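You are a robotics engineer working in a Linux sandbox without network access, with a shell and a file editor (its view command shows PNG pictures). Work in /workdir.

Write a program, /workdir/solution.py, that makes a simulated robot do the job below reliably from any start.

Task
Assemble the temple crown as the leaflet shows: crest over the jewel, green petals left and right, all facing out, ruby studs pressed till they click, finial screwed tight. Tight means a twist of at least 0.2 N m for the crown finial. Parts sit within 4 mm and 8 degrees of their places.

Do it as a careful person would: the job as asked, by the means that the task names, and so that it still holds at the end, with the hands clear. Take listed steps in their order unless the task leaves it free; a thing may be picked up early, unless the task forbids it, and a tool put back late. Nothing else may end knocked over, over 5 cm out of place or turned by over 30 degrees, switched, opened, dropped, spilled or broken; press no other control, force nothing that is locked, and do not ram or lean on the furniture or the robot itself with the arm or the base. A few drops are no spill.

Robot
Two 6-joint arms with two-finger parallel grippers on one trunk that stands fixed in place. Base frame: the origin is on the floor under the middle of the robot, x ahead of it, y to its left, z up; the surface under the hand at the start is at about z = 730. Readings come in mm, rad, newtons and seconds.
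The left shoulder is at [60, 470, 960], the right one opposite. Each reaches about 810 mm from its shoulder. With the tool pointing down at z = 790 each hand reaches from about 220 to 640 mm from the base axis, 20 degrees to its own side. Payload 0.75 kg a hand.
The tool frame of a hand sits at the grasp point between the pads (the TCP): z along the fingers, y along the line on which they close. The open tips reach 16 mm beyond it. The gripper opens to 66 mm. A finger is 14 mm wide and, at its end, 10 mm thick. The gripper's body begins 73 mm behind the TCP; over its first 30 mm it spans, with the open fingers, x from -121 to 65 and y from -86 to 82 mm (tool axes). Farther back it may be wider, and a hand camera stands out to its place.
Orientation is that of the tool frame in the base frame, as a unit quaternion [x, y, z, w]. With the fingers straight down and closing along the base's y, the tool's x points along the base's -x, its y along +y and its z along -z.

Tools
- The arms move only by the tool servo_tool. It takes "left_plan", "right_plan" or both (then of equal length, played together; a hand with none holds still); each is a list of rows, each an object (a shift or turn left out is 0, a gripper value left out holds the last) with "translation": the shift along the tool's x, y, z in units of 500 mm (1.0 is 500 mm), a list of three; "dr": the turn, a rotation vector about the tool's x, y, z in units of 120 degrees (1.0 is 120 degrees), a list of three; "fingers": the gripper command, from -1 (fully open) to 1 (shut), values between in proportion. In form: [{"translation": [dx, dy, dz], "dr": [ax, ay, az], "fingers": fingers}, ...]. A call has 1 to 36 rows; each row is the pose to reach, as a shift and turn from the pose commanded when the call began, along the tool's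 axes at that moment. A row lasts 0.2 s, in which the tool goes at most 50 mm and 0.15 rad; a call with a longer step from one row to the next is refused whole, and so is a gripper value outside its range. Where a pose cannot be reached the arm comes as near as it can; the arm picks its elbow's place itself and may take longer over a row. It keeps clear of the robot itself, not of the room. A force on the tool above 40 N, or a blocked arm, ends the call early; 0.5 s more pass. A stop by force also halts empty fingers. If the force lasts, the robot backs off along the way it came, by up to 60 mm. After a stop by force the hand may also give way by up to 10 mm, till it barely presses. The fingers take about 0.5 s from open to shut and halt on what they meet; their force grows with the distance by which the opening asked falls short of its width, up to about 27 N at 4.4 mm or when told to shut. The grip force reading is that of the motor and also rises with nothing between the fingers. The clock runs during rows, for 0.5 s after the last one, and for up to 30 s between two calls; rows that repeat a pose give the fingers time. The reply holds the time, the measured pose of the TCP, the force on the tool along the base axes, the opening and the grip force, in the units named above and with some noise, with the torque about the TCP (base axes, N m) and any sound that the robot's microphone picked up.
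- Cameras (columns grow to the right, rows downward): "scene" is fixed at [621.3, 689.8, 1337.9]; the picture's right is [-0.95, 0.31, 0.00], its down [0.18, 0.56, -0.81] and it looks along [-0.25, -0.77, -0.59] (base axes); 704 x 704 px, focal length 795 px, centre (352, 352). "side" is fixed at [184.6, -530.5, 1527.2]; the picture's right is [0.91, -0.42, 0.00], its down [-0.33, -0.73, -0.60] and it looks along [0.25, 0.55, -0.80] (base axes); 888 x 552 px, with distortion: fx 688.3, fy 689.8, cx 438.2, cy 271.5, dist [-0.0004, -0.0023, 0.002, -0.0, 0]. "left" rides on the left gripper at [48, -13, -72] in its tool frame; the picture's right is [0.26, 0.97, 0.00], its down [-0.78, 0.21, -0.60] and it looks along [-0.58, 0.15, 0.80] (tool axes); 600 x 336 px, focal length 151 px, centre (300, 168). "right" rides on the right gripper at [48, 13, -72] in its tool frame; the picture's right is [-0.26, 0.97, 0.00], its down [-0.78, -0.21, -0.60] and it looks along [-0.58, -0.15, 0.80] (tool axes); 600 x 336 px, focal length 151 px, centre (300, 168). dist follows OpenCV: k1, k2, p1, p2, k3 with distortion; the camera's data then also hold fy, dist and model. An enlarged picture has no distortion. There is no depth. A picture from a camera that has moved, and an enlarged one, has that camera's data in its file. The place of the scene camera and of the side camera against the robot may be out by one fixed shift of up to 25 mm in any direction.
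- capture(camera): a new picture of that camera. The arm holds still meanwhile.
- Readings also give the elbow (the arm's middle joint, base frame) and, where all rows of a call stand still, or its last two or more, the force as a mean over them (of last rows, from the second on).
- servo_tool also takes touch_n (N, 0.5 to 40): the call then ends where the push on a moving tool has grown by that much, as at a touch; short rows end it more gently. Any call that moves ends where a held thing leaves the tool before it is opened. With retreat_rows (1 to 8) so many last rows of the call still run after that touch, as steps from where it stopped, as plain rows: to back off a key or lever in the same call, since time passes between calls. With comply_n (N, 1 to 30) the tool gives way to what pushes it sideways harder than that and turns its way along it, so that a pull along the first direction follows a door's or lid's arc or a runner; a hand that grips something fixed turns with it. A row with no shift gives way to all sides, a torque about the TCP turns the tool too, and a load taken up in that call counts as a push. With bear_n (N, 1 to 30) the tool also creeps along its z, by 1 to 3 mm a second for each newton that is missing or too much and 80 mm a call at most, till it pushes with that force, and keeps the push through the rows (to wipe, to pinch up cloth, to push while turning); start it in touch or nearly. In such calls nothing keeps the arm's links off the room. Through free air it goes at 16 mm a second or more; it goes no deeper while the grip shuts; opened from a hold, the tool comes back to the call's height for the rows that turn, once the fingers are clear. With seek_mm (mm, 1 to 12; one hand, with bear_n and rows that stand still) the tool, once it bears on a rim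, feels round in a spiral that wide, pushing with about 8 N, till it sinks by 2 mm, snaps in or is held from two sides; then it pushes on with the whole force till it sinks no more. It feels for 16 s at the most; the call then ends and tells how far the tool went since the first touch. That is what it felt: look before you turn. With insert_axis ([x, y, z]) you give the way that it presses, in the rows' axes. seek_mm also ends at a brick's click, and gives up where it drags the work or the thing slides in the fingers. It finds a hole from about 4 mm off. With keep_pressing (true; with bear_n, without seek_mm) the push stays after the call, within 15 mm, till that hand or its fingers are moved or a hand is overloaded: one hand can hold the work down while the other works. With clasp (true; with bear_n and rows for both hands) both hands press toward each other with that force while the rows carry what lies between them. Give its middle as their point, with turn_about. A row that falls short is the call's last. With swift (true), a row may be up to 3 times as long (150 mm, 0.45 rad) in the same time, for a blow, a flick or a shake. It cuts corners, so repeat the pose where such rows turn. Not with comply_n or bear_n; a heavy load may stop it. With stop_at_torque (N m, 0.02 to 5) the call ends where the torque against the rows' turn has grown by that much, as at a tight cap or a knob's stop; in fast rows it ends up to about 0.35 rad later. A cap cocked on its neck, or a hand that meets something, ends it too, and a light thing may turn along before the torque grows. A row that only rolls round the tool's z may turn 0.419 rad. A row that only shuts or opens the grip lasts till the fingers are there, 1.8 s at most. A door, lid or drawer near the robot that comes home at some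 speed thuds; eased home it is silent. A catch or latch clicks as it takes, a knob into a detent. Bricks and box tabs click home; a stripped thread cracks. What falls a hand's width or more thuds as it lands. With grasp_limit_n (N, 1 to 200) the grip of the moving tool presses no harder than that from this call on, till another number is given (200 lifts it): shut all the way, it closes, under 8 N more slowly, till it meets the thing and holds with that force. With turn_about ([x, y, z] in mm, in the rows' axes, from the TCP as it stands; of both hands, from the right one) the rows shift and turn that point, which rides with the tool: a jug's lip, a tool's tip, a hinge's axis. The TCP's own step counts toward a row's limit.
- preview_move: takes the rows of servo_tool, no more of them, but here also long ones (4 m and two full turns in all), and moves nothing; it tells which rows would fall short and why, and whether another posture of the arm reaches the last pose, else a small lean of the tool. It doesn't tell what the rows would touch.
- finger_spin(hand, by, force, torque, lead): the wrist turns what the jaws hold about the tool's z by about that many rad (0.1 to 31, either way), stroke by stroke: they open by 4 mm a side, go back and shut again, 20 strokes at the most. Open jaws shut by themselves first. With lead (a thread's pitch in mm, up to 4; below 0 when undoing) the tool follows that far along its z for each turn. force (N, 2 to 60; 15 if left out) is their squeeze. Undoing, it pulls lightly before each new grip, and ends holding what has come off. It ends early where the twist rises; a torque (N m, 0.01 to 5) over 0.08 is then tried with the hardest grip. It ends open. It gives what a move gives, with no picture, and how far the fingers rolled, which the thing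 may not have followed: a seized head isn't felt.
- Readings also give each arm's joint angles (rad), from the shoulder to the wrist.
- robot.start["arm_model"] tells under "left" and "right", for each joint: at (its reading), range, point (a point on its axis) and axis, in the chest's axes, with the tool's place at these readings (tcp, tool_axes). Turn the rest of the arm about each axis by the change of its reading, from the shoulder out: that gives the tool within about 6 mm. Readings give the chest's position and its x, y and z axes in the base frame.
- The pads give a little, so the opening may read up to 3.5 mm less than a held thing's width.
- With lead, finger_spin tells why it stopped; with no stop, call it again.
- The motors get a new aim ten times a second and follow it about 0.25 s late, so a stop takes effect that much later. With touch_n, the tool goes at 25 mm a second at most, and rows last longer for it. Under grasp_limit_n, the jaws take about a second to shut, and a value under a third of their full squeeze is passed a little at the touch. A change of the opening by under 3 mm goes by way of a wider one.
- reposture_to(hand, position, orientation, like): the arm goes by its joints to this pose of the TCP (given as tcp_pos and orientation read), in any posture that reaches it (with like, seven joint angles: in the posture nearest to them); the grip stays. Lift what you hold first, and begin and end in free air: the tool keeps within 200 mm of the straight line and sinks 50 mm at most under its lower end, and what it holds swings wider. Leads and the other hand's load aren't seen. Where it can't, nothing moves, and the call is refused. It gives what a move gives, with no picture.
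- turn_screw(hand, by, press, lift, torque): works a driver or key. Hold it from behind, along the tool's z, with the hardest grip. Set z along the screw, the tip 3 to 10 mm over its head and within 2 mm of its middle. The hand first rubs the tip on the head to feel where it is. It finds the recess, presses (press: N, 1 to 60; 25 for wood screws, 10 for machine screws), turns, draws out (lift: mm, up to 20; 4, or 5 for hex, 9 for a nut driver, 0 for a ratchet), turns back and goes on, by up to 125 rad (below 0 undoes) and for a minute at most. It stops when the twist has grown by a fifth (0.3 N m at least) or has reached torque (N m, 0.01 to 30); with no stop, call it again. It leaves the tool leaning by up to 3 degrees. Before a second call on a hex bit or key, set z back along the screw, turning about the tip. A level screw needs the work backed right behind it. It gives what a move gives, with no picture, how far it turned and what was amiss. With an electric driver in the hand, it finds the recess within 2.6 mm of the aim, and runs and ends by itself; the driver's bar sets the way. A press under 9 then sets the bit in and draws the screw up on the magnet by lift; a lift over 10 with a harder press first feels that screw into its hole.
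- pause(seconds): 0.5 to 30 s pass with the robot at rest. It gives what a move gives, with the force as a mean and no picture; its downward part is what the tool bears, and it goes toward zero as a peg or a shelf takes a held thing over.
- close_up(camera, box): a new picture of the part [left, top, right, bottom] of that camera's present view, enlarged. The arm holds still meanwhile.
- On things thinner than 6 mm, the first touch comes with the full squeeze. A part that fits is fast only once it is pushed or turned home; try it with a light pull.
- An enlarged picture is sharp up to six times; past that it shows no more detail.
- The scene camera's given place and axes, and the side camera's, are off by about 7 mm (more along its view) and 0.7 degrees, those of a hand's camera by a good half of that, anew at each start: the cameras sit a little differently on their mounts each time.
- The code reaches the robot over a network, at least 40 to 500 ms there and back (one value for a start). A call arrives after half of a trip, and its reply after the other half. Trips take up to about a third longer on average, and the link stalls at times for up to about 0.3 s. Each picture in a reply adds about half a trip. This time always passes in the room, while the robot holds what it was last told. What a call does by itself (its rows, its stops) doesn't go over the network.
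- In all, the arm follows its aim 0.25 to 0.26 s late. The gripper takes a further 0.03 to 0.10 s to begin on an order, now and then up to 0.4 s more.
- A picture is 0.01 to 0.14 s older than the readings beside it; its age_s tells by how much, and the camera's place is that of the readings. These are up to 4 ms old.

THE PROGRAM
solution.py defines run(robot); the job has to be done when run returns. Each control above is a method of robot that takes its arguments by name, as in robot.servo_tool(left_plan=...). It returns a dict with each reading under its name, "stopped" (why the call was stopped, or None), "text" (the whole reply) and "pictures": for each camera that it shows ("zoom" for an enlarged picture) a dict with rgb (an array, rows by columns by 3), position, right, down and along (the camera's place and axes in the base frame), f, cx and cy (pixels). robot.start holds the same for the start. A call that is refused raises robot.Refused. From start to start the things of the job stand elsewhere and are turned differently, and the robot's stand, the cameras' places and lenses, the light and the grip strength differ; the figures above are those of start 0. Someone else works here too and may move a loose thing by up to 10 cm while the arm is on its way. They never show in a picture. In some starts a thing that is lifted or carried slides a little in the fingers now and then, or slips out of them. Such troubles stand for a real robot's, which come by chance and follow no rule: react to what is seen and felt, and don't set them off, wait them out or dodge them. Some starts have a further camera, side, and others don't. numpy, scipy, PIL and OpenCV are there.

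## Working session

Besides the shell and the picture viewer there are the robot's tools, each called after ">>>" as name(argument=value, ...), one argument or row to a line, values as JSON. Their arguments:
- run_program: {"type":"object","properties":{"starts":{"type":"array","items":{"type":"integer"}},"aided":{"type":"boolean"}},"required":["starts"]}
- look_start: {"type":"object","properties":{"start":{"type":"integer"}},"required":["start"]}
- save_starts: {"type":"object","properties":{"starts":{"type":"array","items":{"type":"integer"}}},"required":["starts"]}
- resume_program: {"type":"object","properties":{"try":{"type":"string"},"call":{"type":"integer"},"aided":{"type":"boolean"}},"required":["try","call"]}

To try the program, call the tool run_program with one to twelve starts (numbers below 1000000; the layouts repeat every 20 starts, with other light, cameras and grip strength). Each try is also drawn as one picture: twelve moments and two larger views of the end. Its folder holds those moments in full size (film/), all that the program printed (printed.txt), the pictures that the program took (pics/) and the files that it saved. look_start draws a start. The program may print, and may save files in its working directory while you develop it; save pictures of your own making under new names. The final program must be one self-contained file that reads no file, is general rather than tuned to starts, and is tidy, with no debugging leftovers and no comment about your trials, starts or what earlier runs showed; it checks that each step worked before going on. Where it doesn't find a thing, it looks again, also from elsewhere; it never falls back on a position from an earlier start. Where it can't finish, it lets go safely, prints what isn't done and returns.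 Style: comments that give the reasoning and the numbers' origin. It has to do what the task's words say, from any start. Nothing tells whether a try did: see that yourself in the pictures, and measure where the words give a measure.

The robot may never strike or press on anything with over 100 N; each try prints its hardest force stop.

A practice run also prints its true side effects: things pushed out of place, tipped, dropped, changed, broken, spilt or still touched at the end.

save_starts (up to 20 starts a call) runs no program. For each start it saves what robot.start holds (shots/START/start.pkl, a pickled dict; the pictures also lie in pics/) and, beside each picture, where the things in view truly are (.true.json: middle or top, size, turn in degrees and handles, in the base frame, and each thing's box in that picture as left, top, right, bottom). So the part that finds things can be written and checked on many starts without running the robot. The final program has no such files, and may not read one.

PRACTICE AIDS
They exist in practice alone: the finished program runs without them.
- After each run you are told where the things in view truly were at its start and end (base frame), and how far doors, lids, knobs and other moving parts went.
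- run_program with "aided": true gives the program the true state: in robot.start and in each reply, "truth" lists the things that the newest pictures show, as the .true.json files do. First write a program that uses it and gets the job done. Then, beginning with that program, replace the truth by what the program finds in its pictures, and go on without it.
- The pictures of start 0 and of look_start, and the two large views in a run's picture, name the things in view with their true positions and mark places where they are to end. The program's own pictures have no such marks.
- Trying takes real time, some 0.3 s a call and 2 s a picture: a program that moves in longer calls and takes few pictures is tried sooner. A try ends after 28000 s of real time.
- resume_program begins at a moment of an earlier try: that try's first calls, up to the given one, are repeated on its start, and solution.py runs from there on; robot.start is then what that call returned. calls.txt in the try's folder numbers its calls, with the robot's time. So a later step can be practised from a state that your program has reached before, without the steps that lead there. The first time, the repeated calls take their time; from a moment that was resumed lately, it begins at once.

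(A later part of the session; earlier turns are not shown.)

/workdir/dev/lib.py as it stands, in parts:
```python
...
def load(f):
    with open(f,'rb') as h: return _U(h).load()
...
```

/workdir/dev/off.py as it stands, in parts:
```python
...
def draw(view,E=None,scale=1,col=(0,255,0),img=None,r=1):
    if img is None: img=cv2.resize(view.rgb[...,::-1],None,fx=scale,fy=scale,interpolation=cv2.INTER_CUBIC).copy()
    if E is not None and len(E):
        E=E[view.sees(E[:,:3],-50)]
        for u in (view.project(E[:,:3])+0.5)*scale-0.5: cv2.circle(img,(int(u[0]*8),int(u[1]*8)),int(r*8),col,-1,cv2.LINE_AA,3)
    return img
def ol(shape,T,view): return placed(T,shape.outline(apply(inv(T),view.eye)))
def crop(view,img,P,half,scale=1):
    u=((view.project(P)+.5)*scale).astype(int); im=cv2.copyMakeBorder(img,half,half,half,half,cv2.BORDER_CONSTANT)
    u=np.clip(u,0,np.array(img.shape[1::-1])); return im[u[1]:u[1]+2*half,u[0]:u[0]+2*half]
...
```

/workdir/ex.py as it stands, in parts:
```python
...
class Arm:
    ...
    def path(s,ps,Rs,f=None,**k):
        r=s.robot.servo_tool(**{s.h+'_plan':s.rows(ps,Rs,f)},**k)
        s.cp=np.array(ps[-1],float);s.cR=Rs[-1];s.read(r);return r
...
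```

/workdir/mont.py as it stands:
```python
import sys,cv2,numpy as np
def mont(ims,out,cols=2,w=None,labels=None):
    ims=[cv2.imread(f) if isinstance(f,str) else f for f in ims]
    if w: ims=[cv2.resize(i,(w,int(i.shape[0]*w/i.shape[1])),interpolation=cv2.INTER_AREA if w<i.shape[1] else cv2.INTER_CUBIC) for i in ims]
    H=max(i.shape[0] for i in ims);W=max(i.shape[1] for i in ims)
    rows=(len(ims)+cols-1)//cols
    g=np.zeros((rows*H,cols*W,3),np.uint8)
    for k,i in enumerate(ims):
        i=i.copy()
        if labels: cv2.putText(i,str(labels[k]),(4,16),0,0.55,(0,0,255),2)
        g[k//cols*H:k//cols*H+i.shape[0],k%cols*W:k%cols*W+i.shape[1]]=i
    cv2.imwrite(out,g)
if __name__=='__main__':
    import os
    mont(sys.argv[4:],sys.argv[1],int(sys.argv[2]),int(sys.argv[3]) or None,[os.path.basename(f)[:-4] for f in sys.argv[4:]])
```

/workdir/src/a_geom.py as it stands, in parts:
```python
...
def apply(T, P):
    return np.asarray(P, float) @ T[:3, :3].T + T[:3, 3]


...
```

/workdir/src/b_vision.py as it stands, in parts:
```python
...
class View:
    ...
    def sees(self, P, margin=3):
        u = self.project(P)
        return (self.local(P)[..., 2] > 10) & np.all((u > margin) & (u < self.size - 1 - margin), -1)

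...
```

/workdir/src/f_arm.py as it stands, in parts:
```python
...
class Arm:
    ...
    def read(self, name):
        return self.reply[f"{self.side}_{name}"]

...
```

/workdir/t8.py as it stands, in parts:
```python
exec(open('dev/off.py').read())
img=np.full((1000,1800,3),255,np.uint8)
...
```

View /workdir/v/a.png

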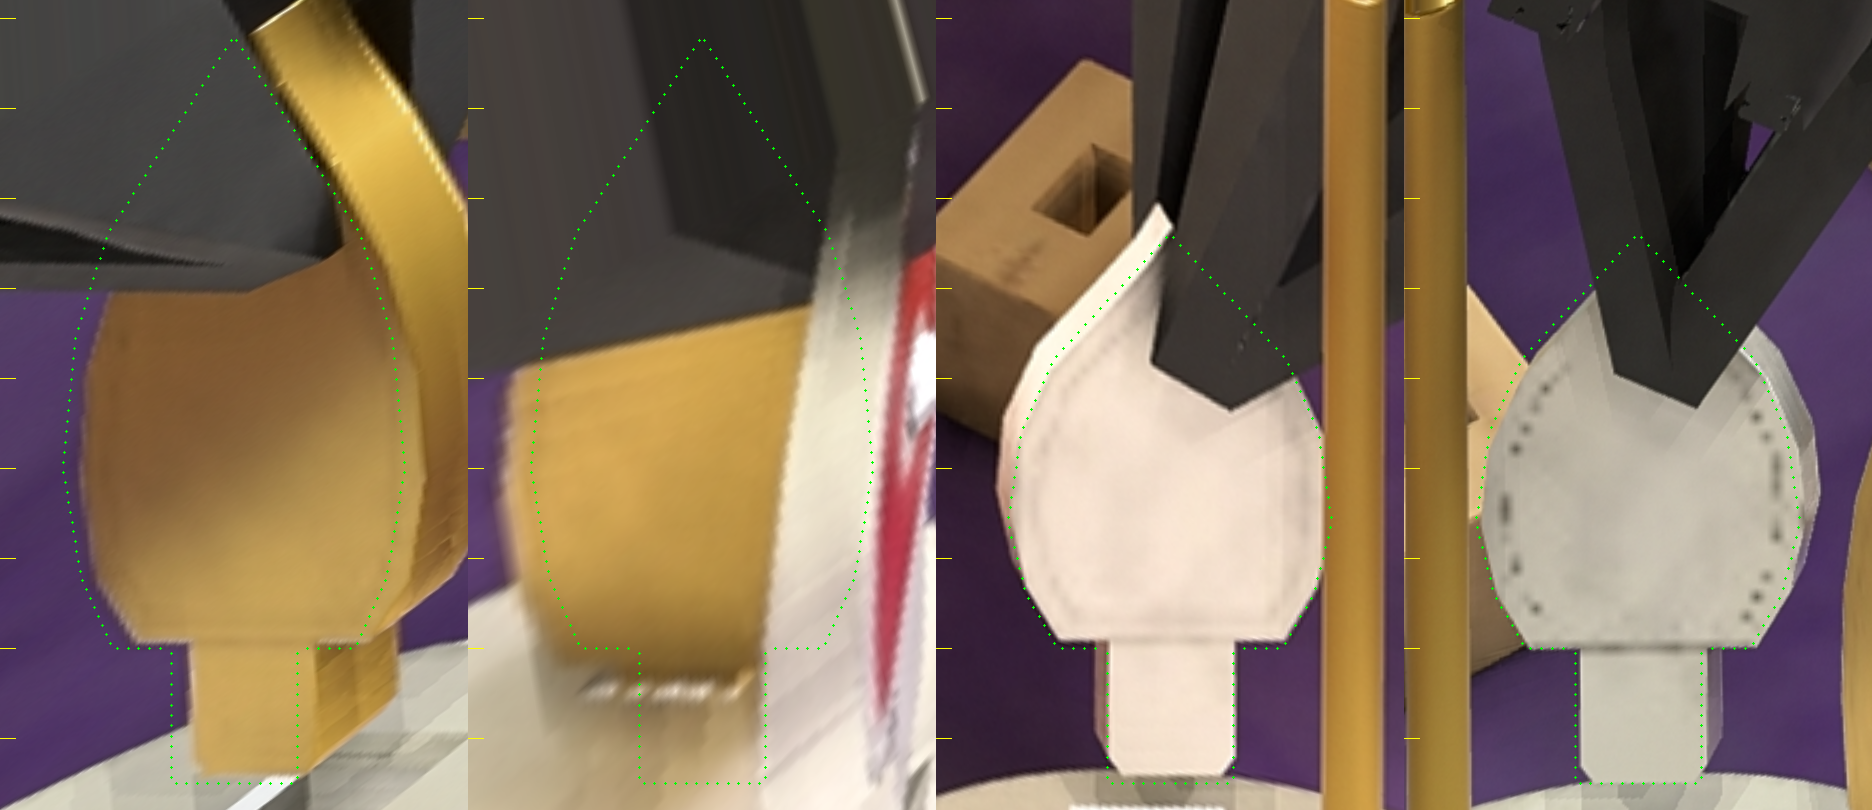

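```bash
cd /workdir; rm -f v/a.png; cat > t9.py <<'E'
exec(open('dev/off.py').read())
ims=[]
fs=['runs/011_start0/p0044_near.pkl','runs/011_start19/p0044_near.pkl','runs/011_start1/p0307_near.pkl','runs/011_start1/p0171_after.pkl','runs/011_start0/p0060_over1.pkl','runs/011_start19/p0060_over1.pkl','runs/011_start1/p0151_over1.pkl','runs/011_start1/p0195_over1.pkl','runs/011_start1/p0281_over1.pkl','runs/011_start1/p0320_over2.pkl']
for f in fs:
    if not os.path.exists(f): f=sorted(glob.glob(f[:f.index('/p0')]+'/p*'+f[f.rindex('_'):]))[0]
    v=load(f); fing=[(s,T) for o,s,T in v.solids if isinstance(o,Arm) and len(s.pieces)==2]
    fing=[(s,T) for s,T in fing if v.sees(apply(T,[[0,0,16]]),-20).all()][:2]
    if not fing: continue
    k=3 if 'over' not in f else 2.5
    img=draw(v,None,k)
    for s,T in fing: img=draw(v,ol(s,T,v),k,img=img,r=1.3)
    ims.append(crop(v,img,np.mean([apply(T,[0,0,12]) for s,T in fing],0),185,k))
ims+=[ims[0]*0]*(10-len(ims))
cv2.imwrite('v/a.png',np.vstack([np.hstack(ims[:5]),np.hstack(ims[5:])]))
E
python3 t9.py
```

```text
(no output)
```

View /workdir/v/a.png

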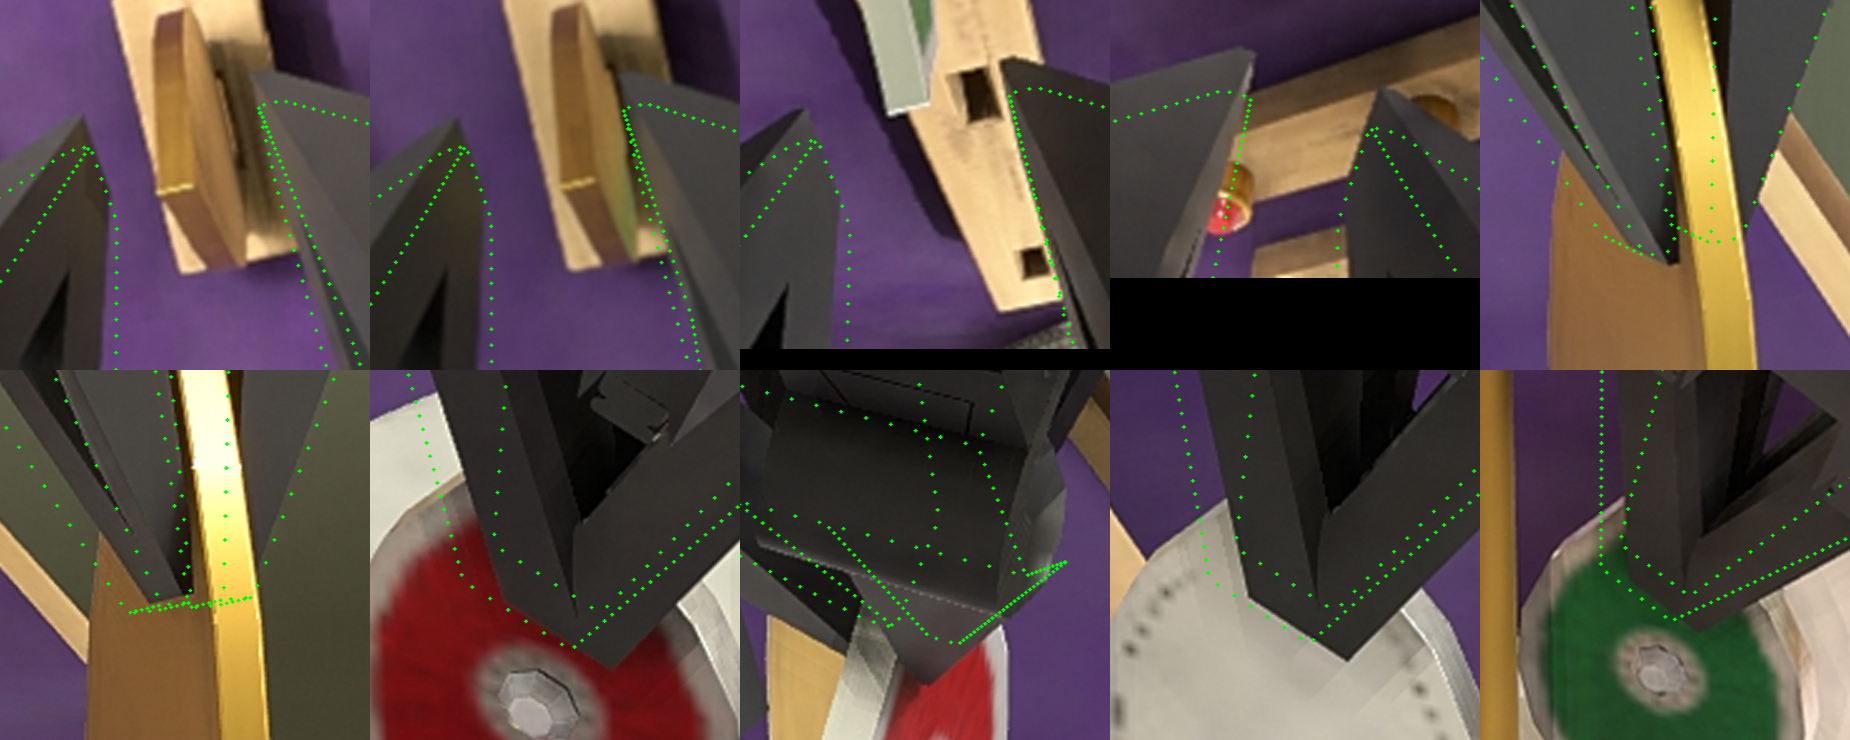

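```bash
cd /workdir && ls -la . src dev && cat build.sh
```

```text
.:
total 109332
drwxr-xr-x 10 agent agent      4096 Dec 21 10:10 .
drwxr-xr-x 22 root  root       4096 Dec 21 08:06 ..
drwxr-xr-x  2 agent agent      4096 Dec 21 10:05 __pycache__
-rw-r--r--  1 agent agent 111748438 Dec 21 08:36 ba.pkl
-rw-r--r--  1 agent agent      4761 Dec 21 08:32 ba.py
-rwxr-xr-x  1 agent agent       338 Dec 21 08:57 build.sh
drwxr-xr-x  2 agent agent      4096 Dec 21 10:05 dev
-rw-r--r--  1 agent agent      2316 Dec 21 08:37 em.py
-rw-r--r--  1 agent agent      1693 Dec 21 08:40 em2.py
-rw-r--r--  1 agent agent      3556 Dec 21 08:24 ex.py
-rw-r--r--  1 agent agent      6773 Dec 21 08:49 fixed.pkl
-rw-r--r--  1 agent agent       733 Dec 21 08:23 grid.py
-rw-r--r--  1 agent agent      1701 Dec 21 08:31 m1.py
-rw-r--r--  1 agent agent      1036 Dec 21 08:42 m2.py
-rw-r--r--  1 agent agent       807 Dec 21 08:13 mont.py
drwxr-xr-x  2 agent agent      4096 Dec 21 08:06 pics
drwxr-xr-x 24 agent agent      4096 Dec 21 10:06 runs
-rw-r--r--  1 agent agent       176 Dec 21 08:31 sc0.npy
drwxr-xr-x 22 agent agent      4096 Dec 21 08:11 shots
-rw-r--r--  1 agent agent     58037 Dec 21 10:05 solution.py
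drwxr-xr-x  2 agent agent      4096 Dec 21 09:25 src
drwxr-xr-x  3 agent agent      4096 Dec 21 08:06 start0
-rw-r--r--  1 agent agent       496 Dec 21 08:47 t1.py
-rw-r--r--  1 agent agent      1027 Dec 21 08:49 t2.py
-rw-r--r--  1 agent agent       477 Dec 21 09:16 t3.py
-rw-r--r--  1 agent agent       794 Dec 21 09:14 t4.py
-rw-r--r--  1 agent agent      1969 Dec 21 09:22 t5.py
-rw-r--r--  1 agent agent       851 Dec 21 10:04 t6.py
-rw-r--r--  1 agent agent      1273 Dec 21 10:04 t7.py
-rw-r--r--  1 agent agent       654 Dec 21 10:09 t8.py
-rw-r--r--  1 agent agent       992 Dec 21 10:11 t9.py
drwxr-xr-x  2 agent agent      4096 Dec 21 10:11 v
-rw-r--r--  1 agent agent      3527 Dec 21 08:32 vis.py

dev:
total 44
drwxr-xr-x  2 agent agent 4096 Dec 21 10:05 .
drwxr-xr-x 10 agent agent 4096 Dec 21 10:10 ..
-rw-r--r--  1 agent agent 4030 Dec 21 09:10 lib.py
-rw-r--r--  1 agent agent 2084 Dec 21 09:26 mock.py
-rw-r--r--  1 agent agent 1584 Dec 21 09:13 off.py
-rw-r--r--  1 agent agent 2940 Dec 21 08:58 x1.py
-rw-r--r--  1 agent agent 1860 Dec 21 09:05 x2.py
-rw-r--r--  1 agent agent 1588 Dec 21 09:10 x3.py
-rw-r--r--  1 agent agent 7152 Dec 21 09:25 x4.py
-rw-r--r--  1 agent agent 1659 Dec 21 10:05 x5.py

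src:
total 80
drwxr-xr-x  2 agent agent  4096 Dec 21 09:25 .
drwxr-xr-x 10 agent agent  4096 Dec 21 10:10 ..
-rw-r--r--  1 agent agent  2952 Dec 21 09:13 a_geom.py
-rw-r--r--  1 agent agent  7549 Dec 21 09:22 b_vision.py
-rw-r--r--  1 agent agent  5635 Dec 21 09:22 c_shape.py
-rw-r--r--  1 agent agent  5081 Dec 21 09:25 d_tray.py
-rw-r--r--  1 agent agent  1342 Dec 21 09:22 e_hand.py
-rw-r--r--  1 agent agent 10356 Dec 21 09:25 f_arm.py
-rw-r--r--  1 agent agent  5378 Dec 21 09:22 g_parts.py
-rw-r--r--  1 agent agent  4736 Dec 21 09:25 h_plan.py
-rw-r--r--  1 agent agent  9303 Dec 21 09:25 i_room.py
#!/bin/bash
# build.sh [tail file]: concatenates the sources (and a development tail) into solution.py
cd /workdir
python3 - "$@" <<'P'
import sys,glob
parts=[open(f).read().strip('\n') for f in sorted(glob.glob('src/[a-z]_*.py'))+sys.argv[1:]]
open('solution.py','w').write('\n\n\n'.join(parts)+'\n')
P
python3 -m py_compile solution.py
```

```bash
cd /workdir && cat src/a_geom.py src/b_vision.py src/c_shape.py
```

```text
"""Assembles the temple crown in the order of its leaflet.

All work is done in the tray frame: its origin is on the mat under the spindle, x points from the
jewel to the halo slot, z up; lengths are in mm.  The readings of the arms are off by degrees, so
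each arm first calibrates itself by looking at the tray, whose measures are known.
"""
import copy
import itertools

import cv2
import numpy as np
from scipy.optimize import least_squares
from scipy.spatial import ConvexHull
from scipy.spatial.transform import Rotation

X, Y, Z = np.eye(3)
DEG = np.pi / 180


# ---------------------------------------------------------------------------------------------
# Poses: 4 x 4 matrices
# ---------------------------------------------------------------------------------------------

def unit(v):
    return v / np.maximum(np.linalg.norm(v, axis=-1, keepdims=True), 1e-9)


def norm(v):
    return float(np.linalg.norm(v))


def rot(v):
    return cv2.Rodrigues(np.asarray(v, float))[0]


def rotvec(R):
    return Rotation.from_matrix(R).as_rotvec()


def plane_turn(a, i, j):
    """Rotations by the angles a (one or many) that carry axis i toward axis j."""
    R = np.zeros(np.shape(a) + (3, 3)) + np.eye(3)
    R[..., i, i] = R[..., j, j] = np.cos(a)
    R[..., j, i], R[..., i, j] = np.sin(a), -np.sin(a)
    return R


def rx(a):
    return plane_turn(a, 1, 2)


def ry(a):
    return plane_turn(a, 2, 0)


def rz(a):
    return plane_turn(a, 0, 1)


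def pose(p=(0, 0, 0), R=np.eye(3)):
    T = np.zeros(np.broadcast_shapes(np.shape(p)[:-1], R.shape[:-2]) + (4, 4))
    T[..., :3, :3], T[..., :3, 3], T[..., 3, 3] = R, p, 1
    return T


def small(x):
    """The pose for a shift x[:3] and a rotation vector x[3:6]."""
    return pose(x[:3], rot(x[3:6]))


def inv(T):
    R = np.swapaxes(T[..., :3, :3], -1, -2)
    return pose(-(R @ T[..., :3, 3:])[..., 0], R)


def apply(T, P):
    return np.asarray(P, float) @ T[:3, :3].T + T[:3, 3]


def shifted(T, d):
    return pose(T[..., :3, 3] + d, T[..., :3, :3])


def turned(T, w, about):
    """T after a turn by the rotation vector w about a point."""
    R = rot(w)
    return pose(about + R @ (T[:3, 3] - about), R @ T[:3, :3])


def gap(A, B):
    """Shift and rotation vector that lead from A to B, along the outer axes."""
    turn = B[..., :3, :3] @ np.swapaxes(A[..., :3, :3], -1, -2)
    return np.concatenate([B[..., :3, 3] - A[..., :3, 3], rotvec(turn)], -1)


def between(A, B, t):
    d = gap(A, B) * t
    return pose(A[:3, 3] + d[:3], rot(d[3:]) @ A[:3, :3])


def heading(a):
    return np.stack([np.cos(a), np.sin(a), np.zeros_like(a)], -1)


def leaning(yaw, lean):
    """Tool axes with the closing line level and the camera toward `yaw`.

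    A positive lean moves the wrist toward the camera's side, which brings the camera down."""
    return rz(yaw) @ ry(lean) @ np.diag([1.0, -1, -1])


def wrap(a, period=2 * np.pi):
    return (a + period / 2) % period - period / 2


# ---------------------------------------------------------------------------------------------
# Pictures and the fitting of outlines to them
# ---------------------------------------------------------------------------------------------

class View:
    """A picture with the pose T of its camera (x right, y down, z along the view)."""

    def __init__(self, picture, T=None):
        self.rgb = np.asarray(picture["rgb"])
        self.solids = []  # (owner, shape, pose) of all that may stand in the way of sight
        u, _, vt = np.linalg.svd(np.array([picture[k] for k in ("right", "down", "along")]).T)
        self.told = pose(picture["position"], u @ vt)
        self.T = self.told if T is None else T
        self.f = picture["f"]
        self.c = np.array([picture["cx"], picture["cy"]]) - 0.5  # pixel centres are whole numbers
        self.size = np.array(self.rgb.shape[1::-1])

    @property
    def eye(self):
        return self.T[:3, 3]

    def at(self, T):
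        other = copy.copy(self)
        other.T = T
        return other

    def local(self, P):
        return (np.asarray(P, float) - self.eye) @ self.T[:3, :3]

    def project(self, P):
        d = self.local(P)
        return d[..., :2] / np.maximum(d[..., 2:], 1e-3) * self.f + self.c

    def ray(self, u):
        u = (np.asarray(u, float) - self.c) / self.f
        return np.concatenate([u, np.ones_like(u[..., :1])], -1) @ self.T[:3, :3].T

    def on_level(self, u, z):
        d = self.ray(u)
        return self.eye + d * (z - self.eye[2]) / np.minimum(d[..., 2:], -1e-6)

    def sees(self, P, margin=3):
        u = self.project(P)
        return (self.local(P)[..., 2] > 10) & np.all((u > margin) & (u < self.size - 1 - margin), -1)

    def shows(self, P, but=(), margin=3):
        """Which points are in the picture and not behind anything, the owners `but` left aside."""
        shown = self.sees(P, margin)
        for owner, shape, T in self.solids:
            if owner not in but and shown.any():
                shown[shown] = ~shape.hides(T, self.eye, P[shown])
        return shown

    def colours(self, P):
        return sample(self.rgb, self.project(P)[None])[0].astype(np.float32)


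def sample(image, u):
    u = u.astype(np.float32)
    return cv2.remap(image, u[..., 0], u[..., 1], cv2.INTER_LINEAR, borderMode=cv2.BORDER_REPLICATE)


def log_colours(rgb):
    """log(red / green) and log(blue / green), which shade leaves alone; +8 calms the dark noise."""
    r, g, b = np.moveaxis(np.log(np.asarray(rgb, np.float32) + 8), -1, 0)
    return r - g, b - g


def ramp(v, low, high):
    return np.clip((v - low) / (high - low), 0, 1)


def purple(rgb):
    """1 on the mat (log colours about 0.4 and 0.7), 0 on wood, gold and white."""
    r, b = log_colours(rgb)
    return ramp(np.minimum(b, 2 * r + 0.1), 0.15, 0.4)


# An outline is an array with a row for each point: place (3), direction of the edge (3), outward
# direction (3), and the kind of edge.
ON_MAT, ANY = 0, 1


def rows(P, along, out, kind):
    P = np.asarray(P, float)
    return np.c_[P, np.broadcast_to(along, P.shape), np.broadcast_to(out, P.shape), np.full(len(P), kind)]


def line(a, b, n, out, kind):
    a, b = np.asarray(a, float), np.asarray(b, float)
    return rows(a + (b - a) * (np.arange(n)[:, None] + 0.5) / n, unit(b - a), out, kind)


def circle(centre, radius, n, kind):
    a = np.arange(n) * 2 * np.pi / n
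    out = np.c_[np.cos(a), np.sin(a), 0 * a]
    return rows(centre + radius * out, np.cross(Z, out), out, kind)


def placed(T, E):
    R = T[:3, :3].T
    return np.c_[apply(T, E[:, :3]), E[:, 3:6] @ R, E[:, 6:9] @ R, E[:, 9]]


def edge_normals(view, E):
    u = view.project(E[:, :3])
    t = unit(view.project(E[:, :3] + 0.05 * E[:, 3:6]) - u)
    n = np.c_[t[:, 1], -t[:, 0]]
    outward = ((view.project(E[:, :3] + 0.05 * E[:, 6:9]) - u) * n).sum(1)
    return u, n * np.where(outward < 0, -1, 1)[:, None]


def find_edges(view, E, reach):
    """Searches across each outline point for its edge: pixel, normal, and whether one was found."""
    u, n = edge_normals(view, E)
    s = np.arange(-reach - 3, reach + 3.01, 0.5)
    image = view.rgb.astype(np.float32)
    across = u[:, None] + s[:, None] * n[:, None]
    along = np.c_[-n[:, 1], n[:, 0]][:, None]
    profile = sum(sample(image, across + k * along) for k in (-1, 0, 1)) / 3
    fall = np.zeros_like(profile)
    fall[:, 1:-1] = profile[:, :-2] - profile[:, 2:]
    mat = purple(profile)
    meets_mat = np.zeros_like(mat)
    meets_mat[:, 4:-4] = mat[:, 8:] * (1 - mat[:, :-8]) * (profile[:, :-8, 0] > profile[:, 8:, 0])
    on_mat = E[:, 9:] == ON_MAT
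    strength = np.where(on_mat, fall[..., 1], np.sqrt((fall ** 2).mean(-1)))
    peak = np.zeros_like(strength)
    middle = strength[:, 6:-6]
    peak[:, 6:-6] = np.maximum(middle, 0) * (middle >= strength[:, 5:-7]) * (middle > strength[:, 7:-5])
    peak *= ~on_mat | (meets_mat > 0.4)
    i = (np.sqrt(peak) * np.exp(-0.5 * (s / reach) ** 2)).argmax(1).clip(1, len(s) - 2)
    k = np.arange(len(u))
    a, b, c = (strength[k, i + j] for j in (-1, 0, 1))
    offset = s[i] + 0.5 * np.clip(0.5 * (a - c) / np.minimum(a - 2 * b + c, -1e-6), -0.5, 0.5)
    return u + n * offset[:, None], n, peak[k, i] > 6  # the grain gives steps of up to 6 levels


class Fit:
    """Pose T of a thing, its information (outer axes), and how many outline points agree."""

    def __init__(self, T, information, hits, sought):
        self.T, self.information, self.hits = T, information, hits
        self.share = hits / max(sought, 1)


def fit_outline(views, outline, T, reaches, prior, owners=()):
    """Moves the pose T until outline(eye in the thing's frame) lies on the pictures' edges.

    reaches: how far each round searches, in pixels.  prior: information that holds T where it is.
    owners: the things that the outline belongs to."""
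    start, information, hits, sought = T, prior, 0, 0
    for reach in reaches:
        found, sought = [], 0
        for view in views:
            model = outline(apply(inv(T), view.eye))
            E = placed(T, model)
            seen = view.shows(E[:, :3], owners)
            if seen.any():
                u, n, ok = find_edges(view, E[seen], reach)
                found.append((view, model[seen][ok, :3], u[ok], n[ok]))
                sought += seen.sum()
        if sum(len(f[1]) for f in found) < 6:
            return Fit(T, prior, 0, sought)
        for scale in (reach / 2, reach / 3, reach / 4, reach / 4):
            J, r = [], []
            for view, points, u, n in found:
                P = apply(T, points)
                d = view.local(P)
                slope = np.c_[n, -(n * d[:, :2]).sum(1) / d[:, 2]] * view.f / d[:, 2:] @ view.T[:3, :3].T
                J.append(np.c_[slope, np.cross(P - T[:3, 3], slope)])
                r.append(((u - view.project(P)) * n).sum(1))
            J, r = np.vstack(J), np.concatenate(r)
            weight = 1 / (1 + (r / max(scale, 0.4)) ** 2) / max(scale, 1) ** 2
            information = J.T @ (J * weight[:, None]) + prior
            step = np.linalg.solve(information, J.T @ (r * weight) - prior @ gap(start, T))
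            T = pose(T[:3, 3] + step[:3], rot(step[3:]) @ T[:3, :3])
        hits = int((np.abs(r) < max(1.0, reach / 3)).sum())
    return Fit(T, information, hits, sought)


def belief(mm, degrees):
    """Information for a pose that is known to so many mm and degrees (one value or three each)."""
    return np.diag(1 / np.r_[np.ones(3) * mm, np.ones(3) * np.asarray(degrees) * DEG] ** 2)
# ---------------------------------------------------------------------------------------------
# Shapes: unions of convex pieces, which give outlines, hide things and stand in the way
# ---------------------------------------------------------------------------------------------

def box(x, y, z):
    return np.array(list(itertools.product(x, y, z)), float)


def plate(profile, thickness=4.0):
    """Corners of a flat piece across x, from (half width, z) pairs."""
    return np.vstack([box((-thickness / 2, thickness / 2), (-w, w), [z]) for w, z in profile])


def lathe(profile, sides=40):
    """Corners of a piece that is round about z, from (radius, z) pairs."""
    return np.vstack([r * heading(np.arange(sides) * 2 * np.pi / sides) + z * Z for r, z in profile])


def depth_outside(planes, P):
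    """How far points are outside a convex piece (a little less off its edges); below 0 inside."""
    return (P @ planes[:, :3].T + planes[:, 3]).max(-1)


def passage(planes, start, way):
    """Where the lines start + t * way enter and leave a convex piece; they miss it unless in this order."""
    speed = way @ planes[:, :3].T
    speed = np.where(np.abs(speed) < 1e-9, 1e-9, speed)
    t = -(start @ planes[:, :3].T + planes[:, 3]) / speed
    return np.where(speed < 0, t, -np.inf).max(-1), np.where(speed > 0, t, np.inf).min(-1)


def crosses(planes, eye, P):
    """Which sight lines from the eye to the points go through a convex piece."""
    enters, leaves = passage(planes, eye, P - eye)
    return np.maximum(enters, 0) < np.minimum(leaves, 1)


def scatter(triangles, spacing):
    """Points all over these triangles."""
    points = []
    for corners in triangles:
        n = int(np.ptp(corners, axis=0).max() / spacing) + 1
        points.append(np.array([(i, j, n - i - j) for i in range(n + 1) for j in range(n + 1 - i)]) @ corners / n)
    return np.vstack(points)


class Shape:
    """pieces: corner points of each convex piece.  marks: outline rows of holes and slots in faces
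    that look along +z, or along -z where they lie at the very bottom.  spacing: of the outline's
    points.  blur: how far beyond its model the real thing may hide something."""

    def __init__(self, pieces, marks=np.zeros((0, 10)), spacing=2.0, blur=0.5):
        self.pieces, self.planes, self.marks, self.blur = pieces, [], marks, blur
        edges, faces, owners, surface = [], [], [], []
        for index, corners in enumerate(pieces):
            hull = ConvexHull(corners)
            self.planes.append(np.unique(hull.equations.round(4), axis=0))
            for i, k in itertools.product(range(len(hull.simplices)), range(3)):
                j = hull.neighbors[i, k]
                a, b = corners[np.delete(hull.simplices[i], k)]
                n1, n2 = hull.equations[[i, j], :3]
                if i < j and n1 @ n2 < 0.9999:
                    count = int(norm(b - a) / spacing) + 1
                    edges.append(line(a, b, count, unit(n1 + n2), ANY))
                    faces += [(n1, n2)] * count
                    owners += [index] * count
            surface.append(scatter(corners[hull.simplices], 2 * spacing))
        edges, faces, owners = np.vstack(edges), np.array(faces), np.array(owners)
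        # An edge that runs along or into another piece isn't one of the whole.
        free = np.all([(owners == i) | (depth_outside(planes, edges[:, :3]) > 0.2)
                       for i, planes in enumerate(self.planes)], 0)
        self.edges, self.faces, self.owners = edges[free], faces[free], owners[free]
        self.sharp = (self.faces[:, 0] * self.faces[:, 1]).sum(1) < np.cos(35 * DEG)
        points = np.vstack(pieces + surface)
        self.points = points[np.unique((points / (2 * spacing)).round(), axis=0, return_index=True)[1]]
        self.low, self.high = points.min(0), points.max(0)
        self.middle = (self.low + self.high) / 2
        self.radius = np.linalg.norm(points - self.middle, axis=1).max()

    def outline(self, eye):
        """The contour, the sharp edges and the marks that show from there."""
        facing = np.einsum("nij,nj->ni", self.faces, eye - self.edges[:, :3]) > 0
        shown = (facing[:, 0] != facing[:, 1]) | (facing[:, 0] & self.sharp)
        up = np.where(self.marks[:, 2] > self.low[2], 1, -1)
        marks = self.marks[up * unit(eye - self.marks[:, :3])[:, 2] > 0.15]
        E, owners = np.vstack([self.edges[shown], marks]), np.r_[self.owners[shown], [-1] * len(marks)]
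        for i, planes in enumerate(self.planes if len(self.planes) > 1 else ()):
            seen = (owners == i) | ~crosses(planes + [0, 0, 0, 0.1], eye, E[:, :3])
            E, owners = E[seen], owners[seen]
        return E

    def hides(self, T, eye, P):
        """Which points the shape at the pose T hides from the eye."""
        back = inv(T)
        eye, P = apply(back, eye), apply(back, P)
        way, middle = unit(P - eye), self.middle - eye
        near = np.flatnonzero(middle @ middle - (way @ middle) ** 2 < (self.radius + self.blur) ** 2)
        hidden = np.zeros(len(P), bool)
        for planes in self.planes if len(near) else ():
            # Stopping 3 mm short leaves the points in sight that merely lie on the shape.
            hidden[near] |= crosses(planes - [0, 0, 0, self.blur], eye, P[near] - 3 * way[near])
        return hidden

    def distance(self, P):
        """How far the nearest of these points (in the shape's frame) is from it; 40 mm at most."""
        P = P[np.linalg.norm(P - self.middle, axis=1) < self.radius + 40]
        return min(depth_outside(planes, P).min(initial=40.0) for planes in self.planes)
```

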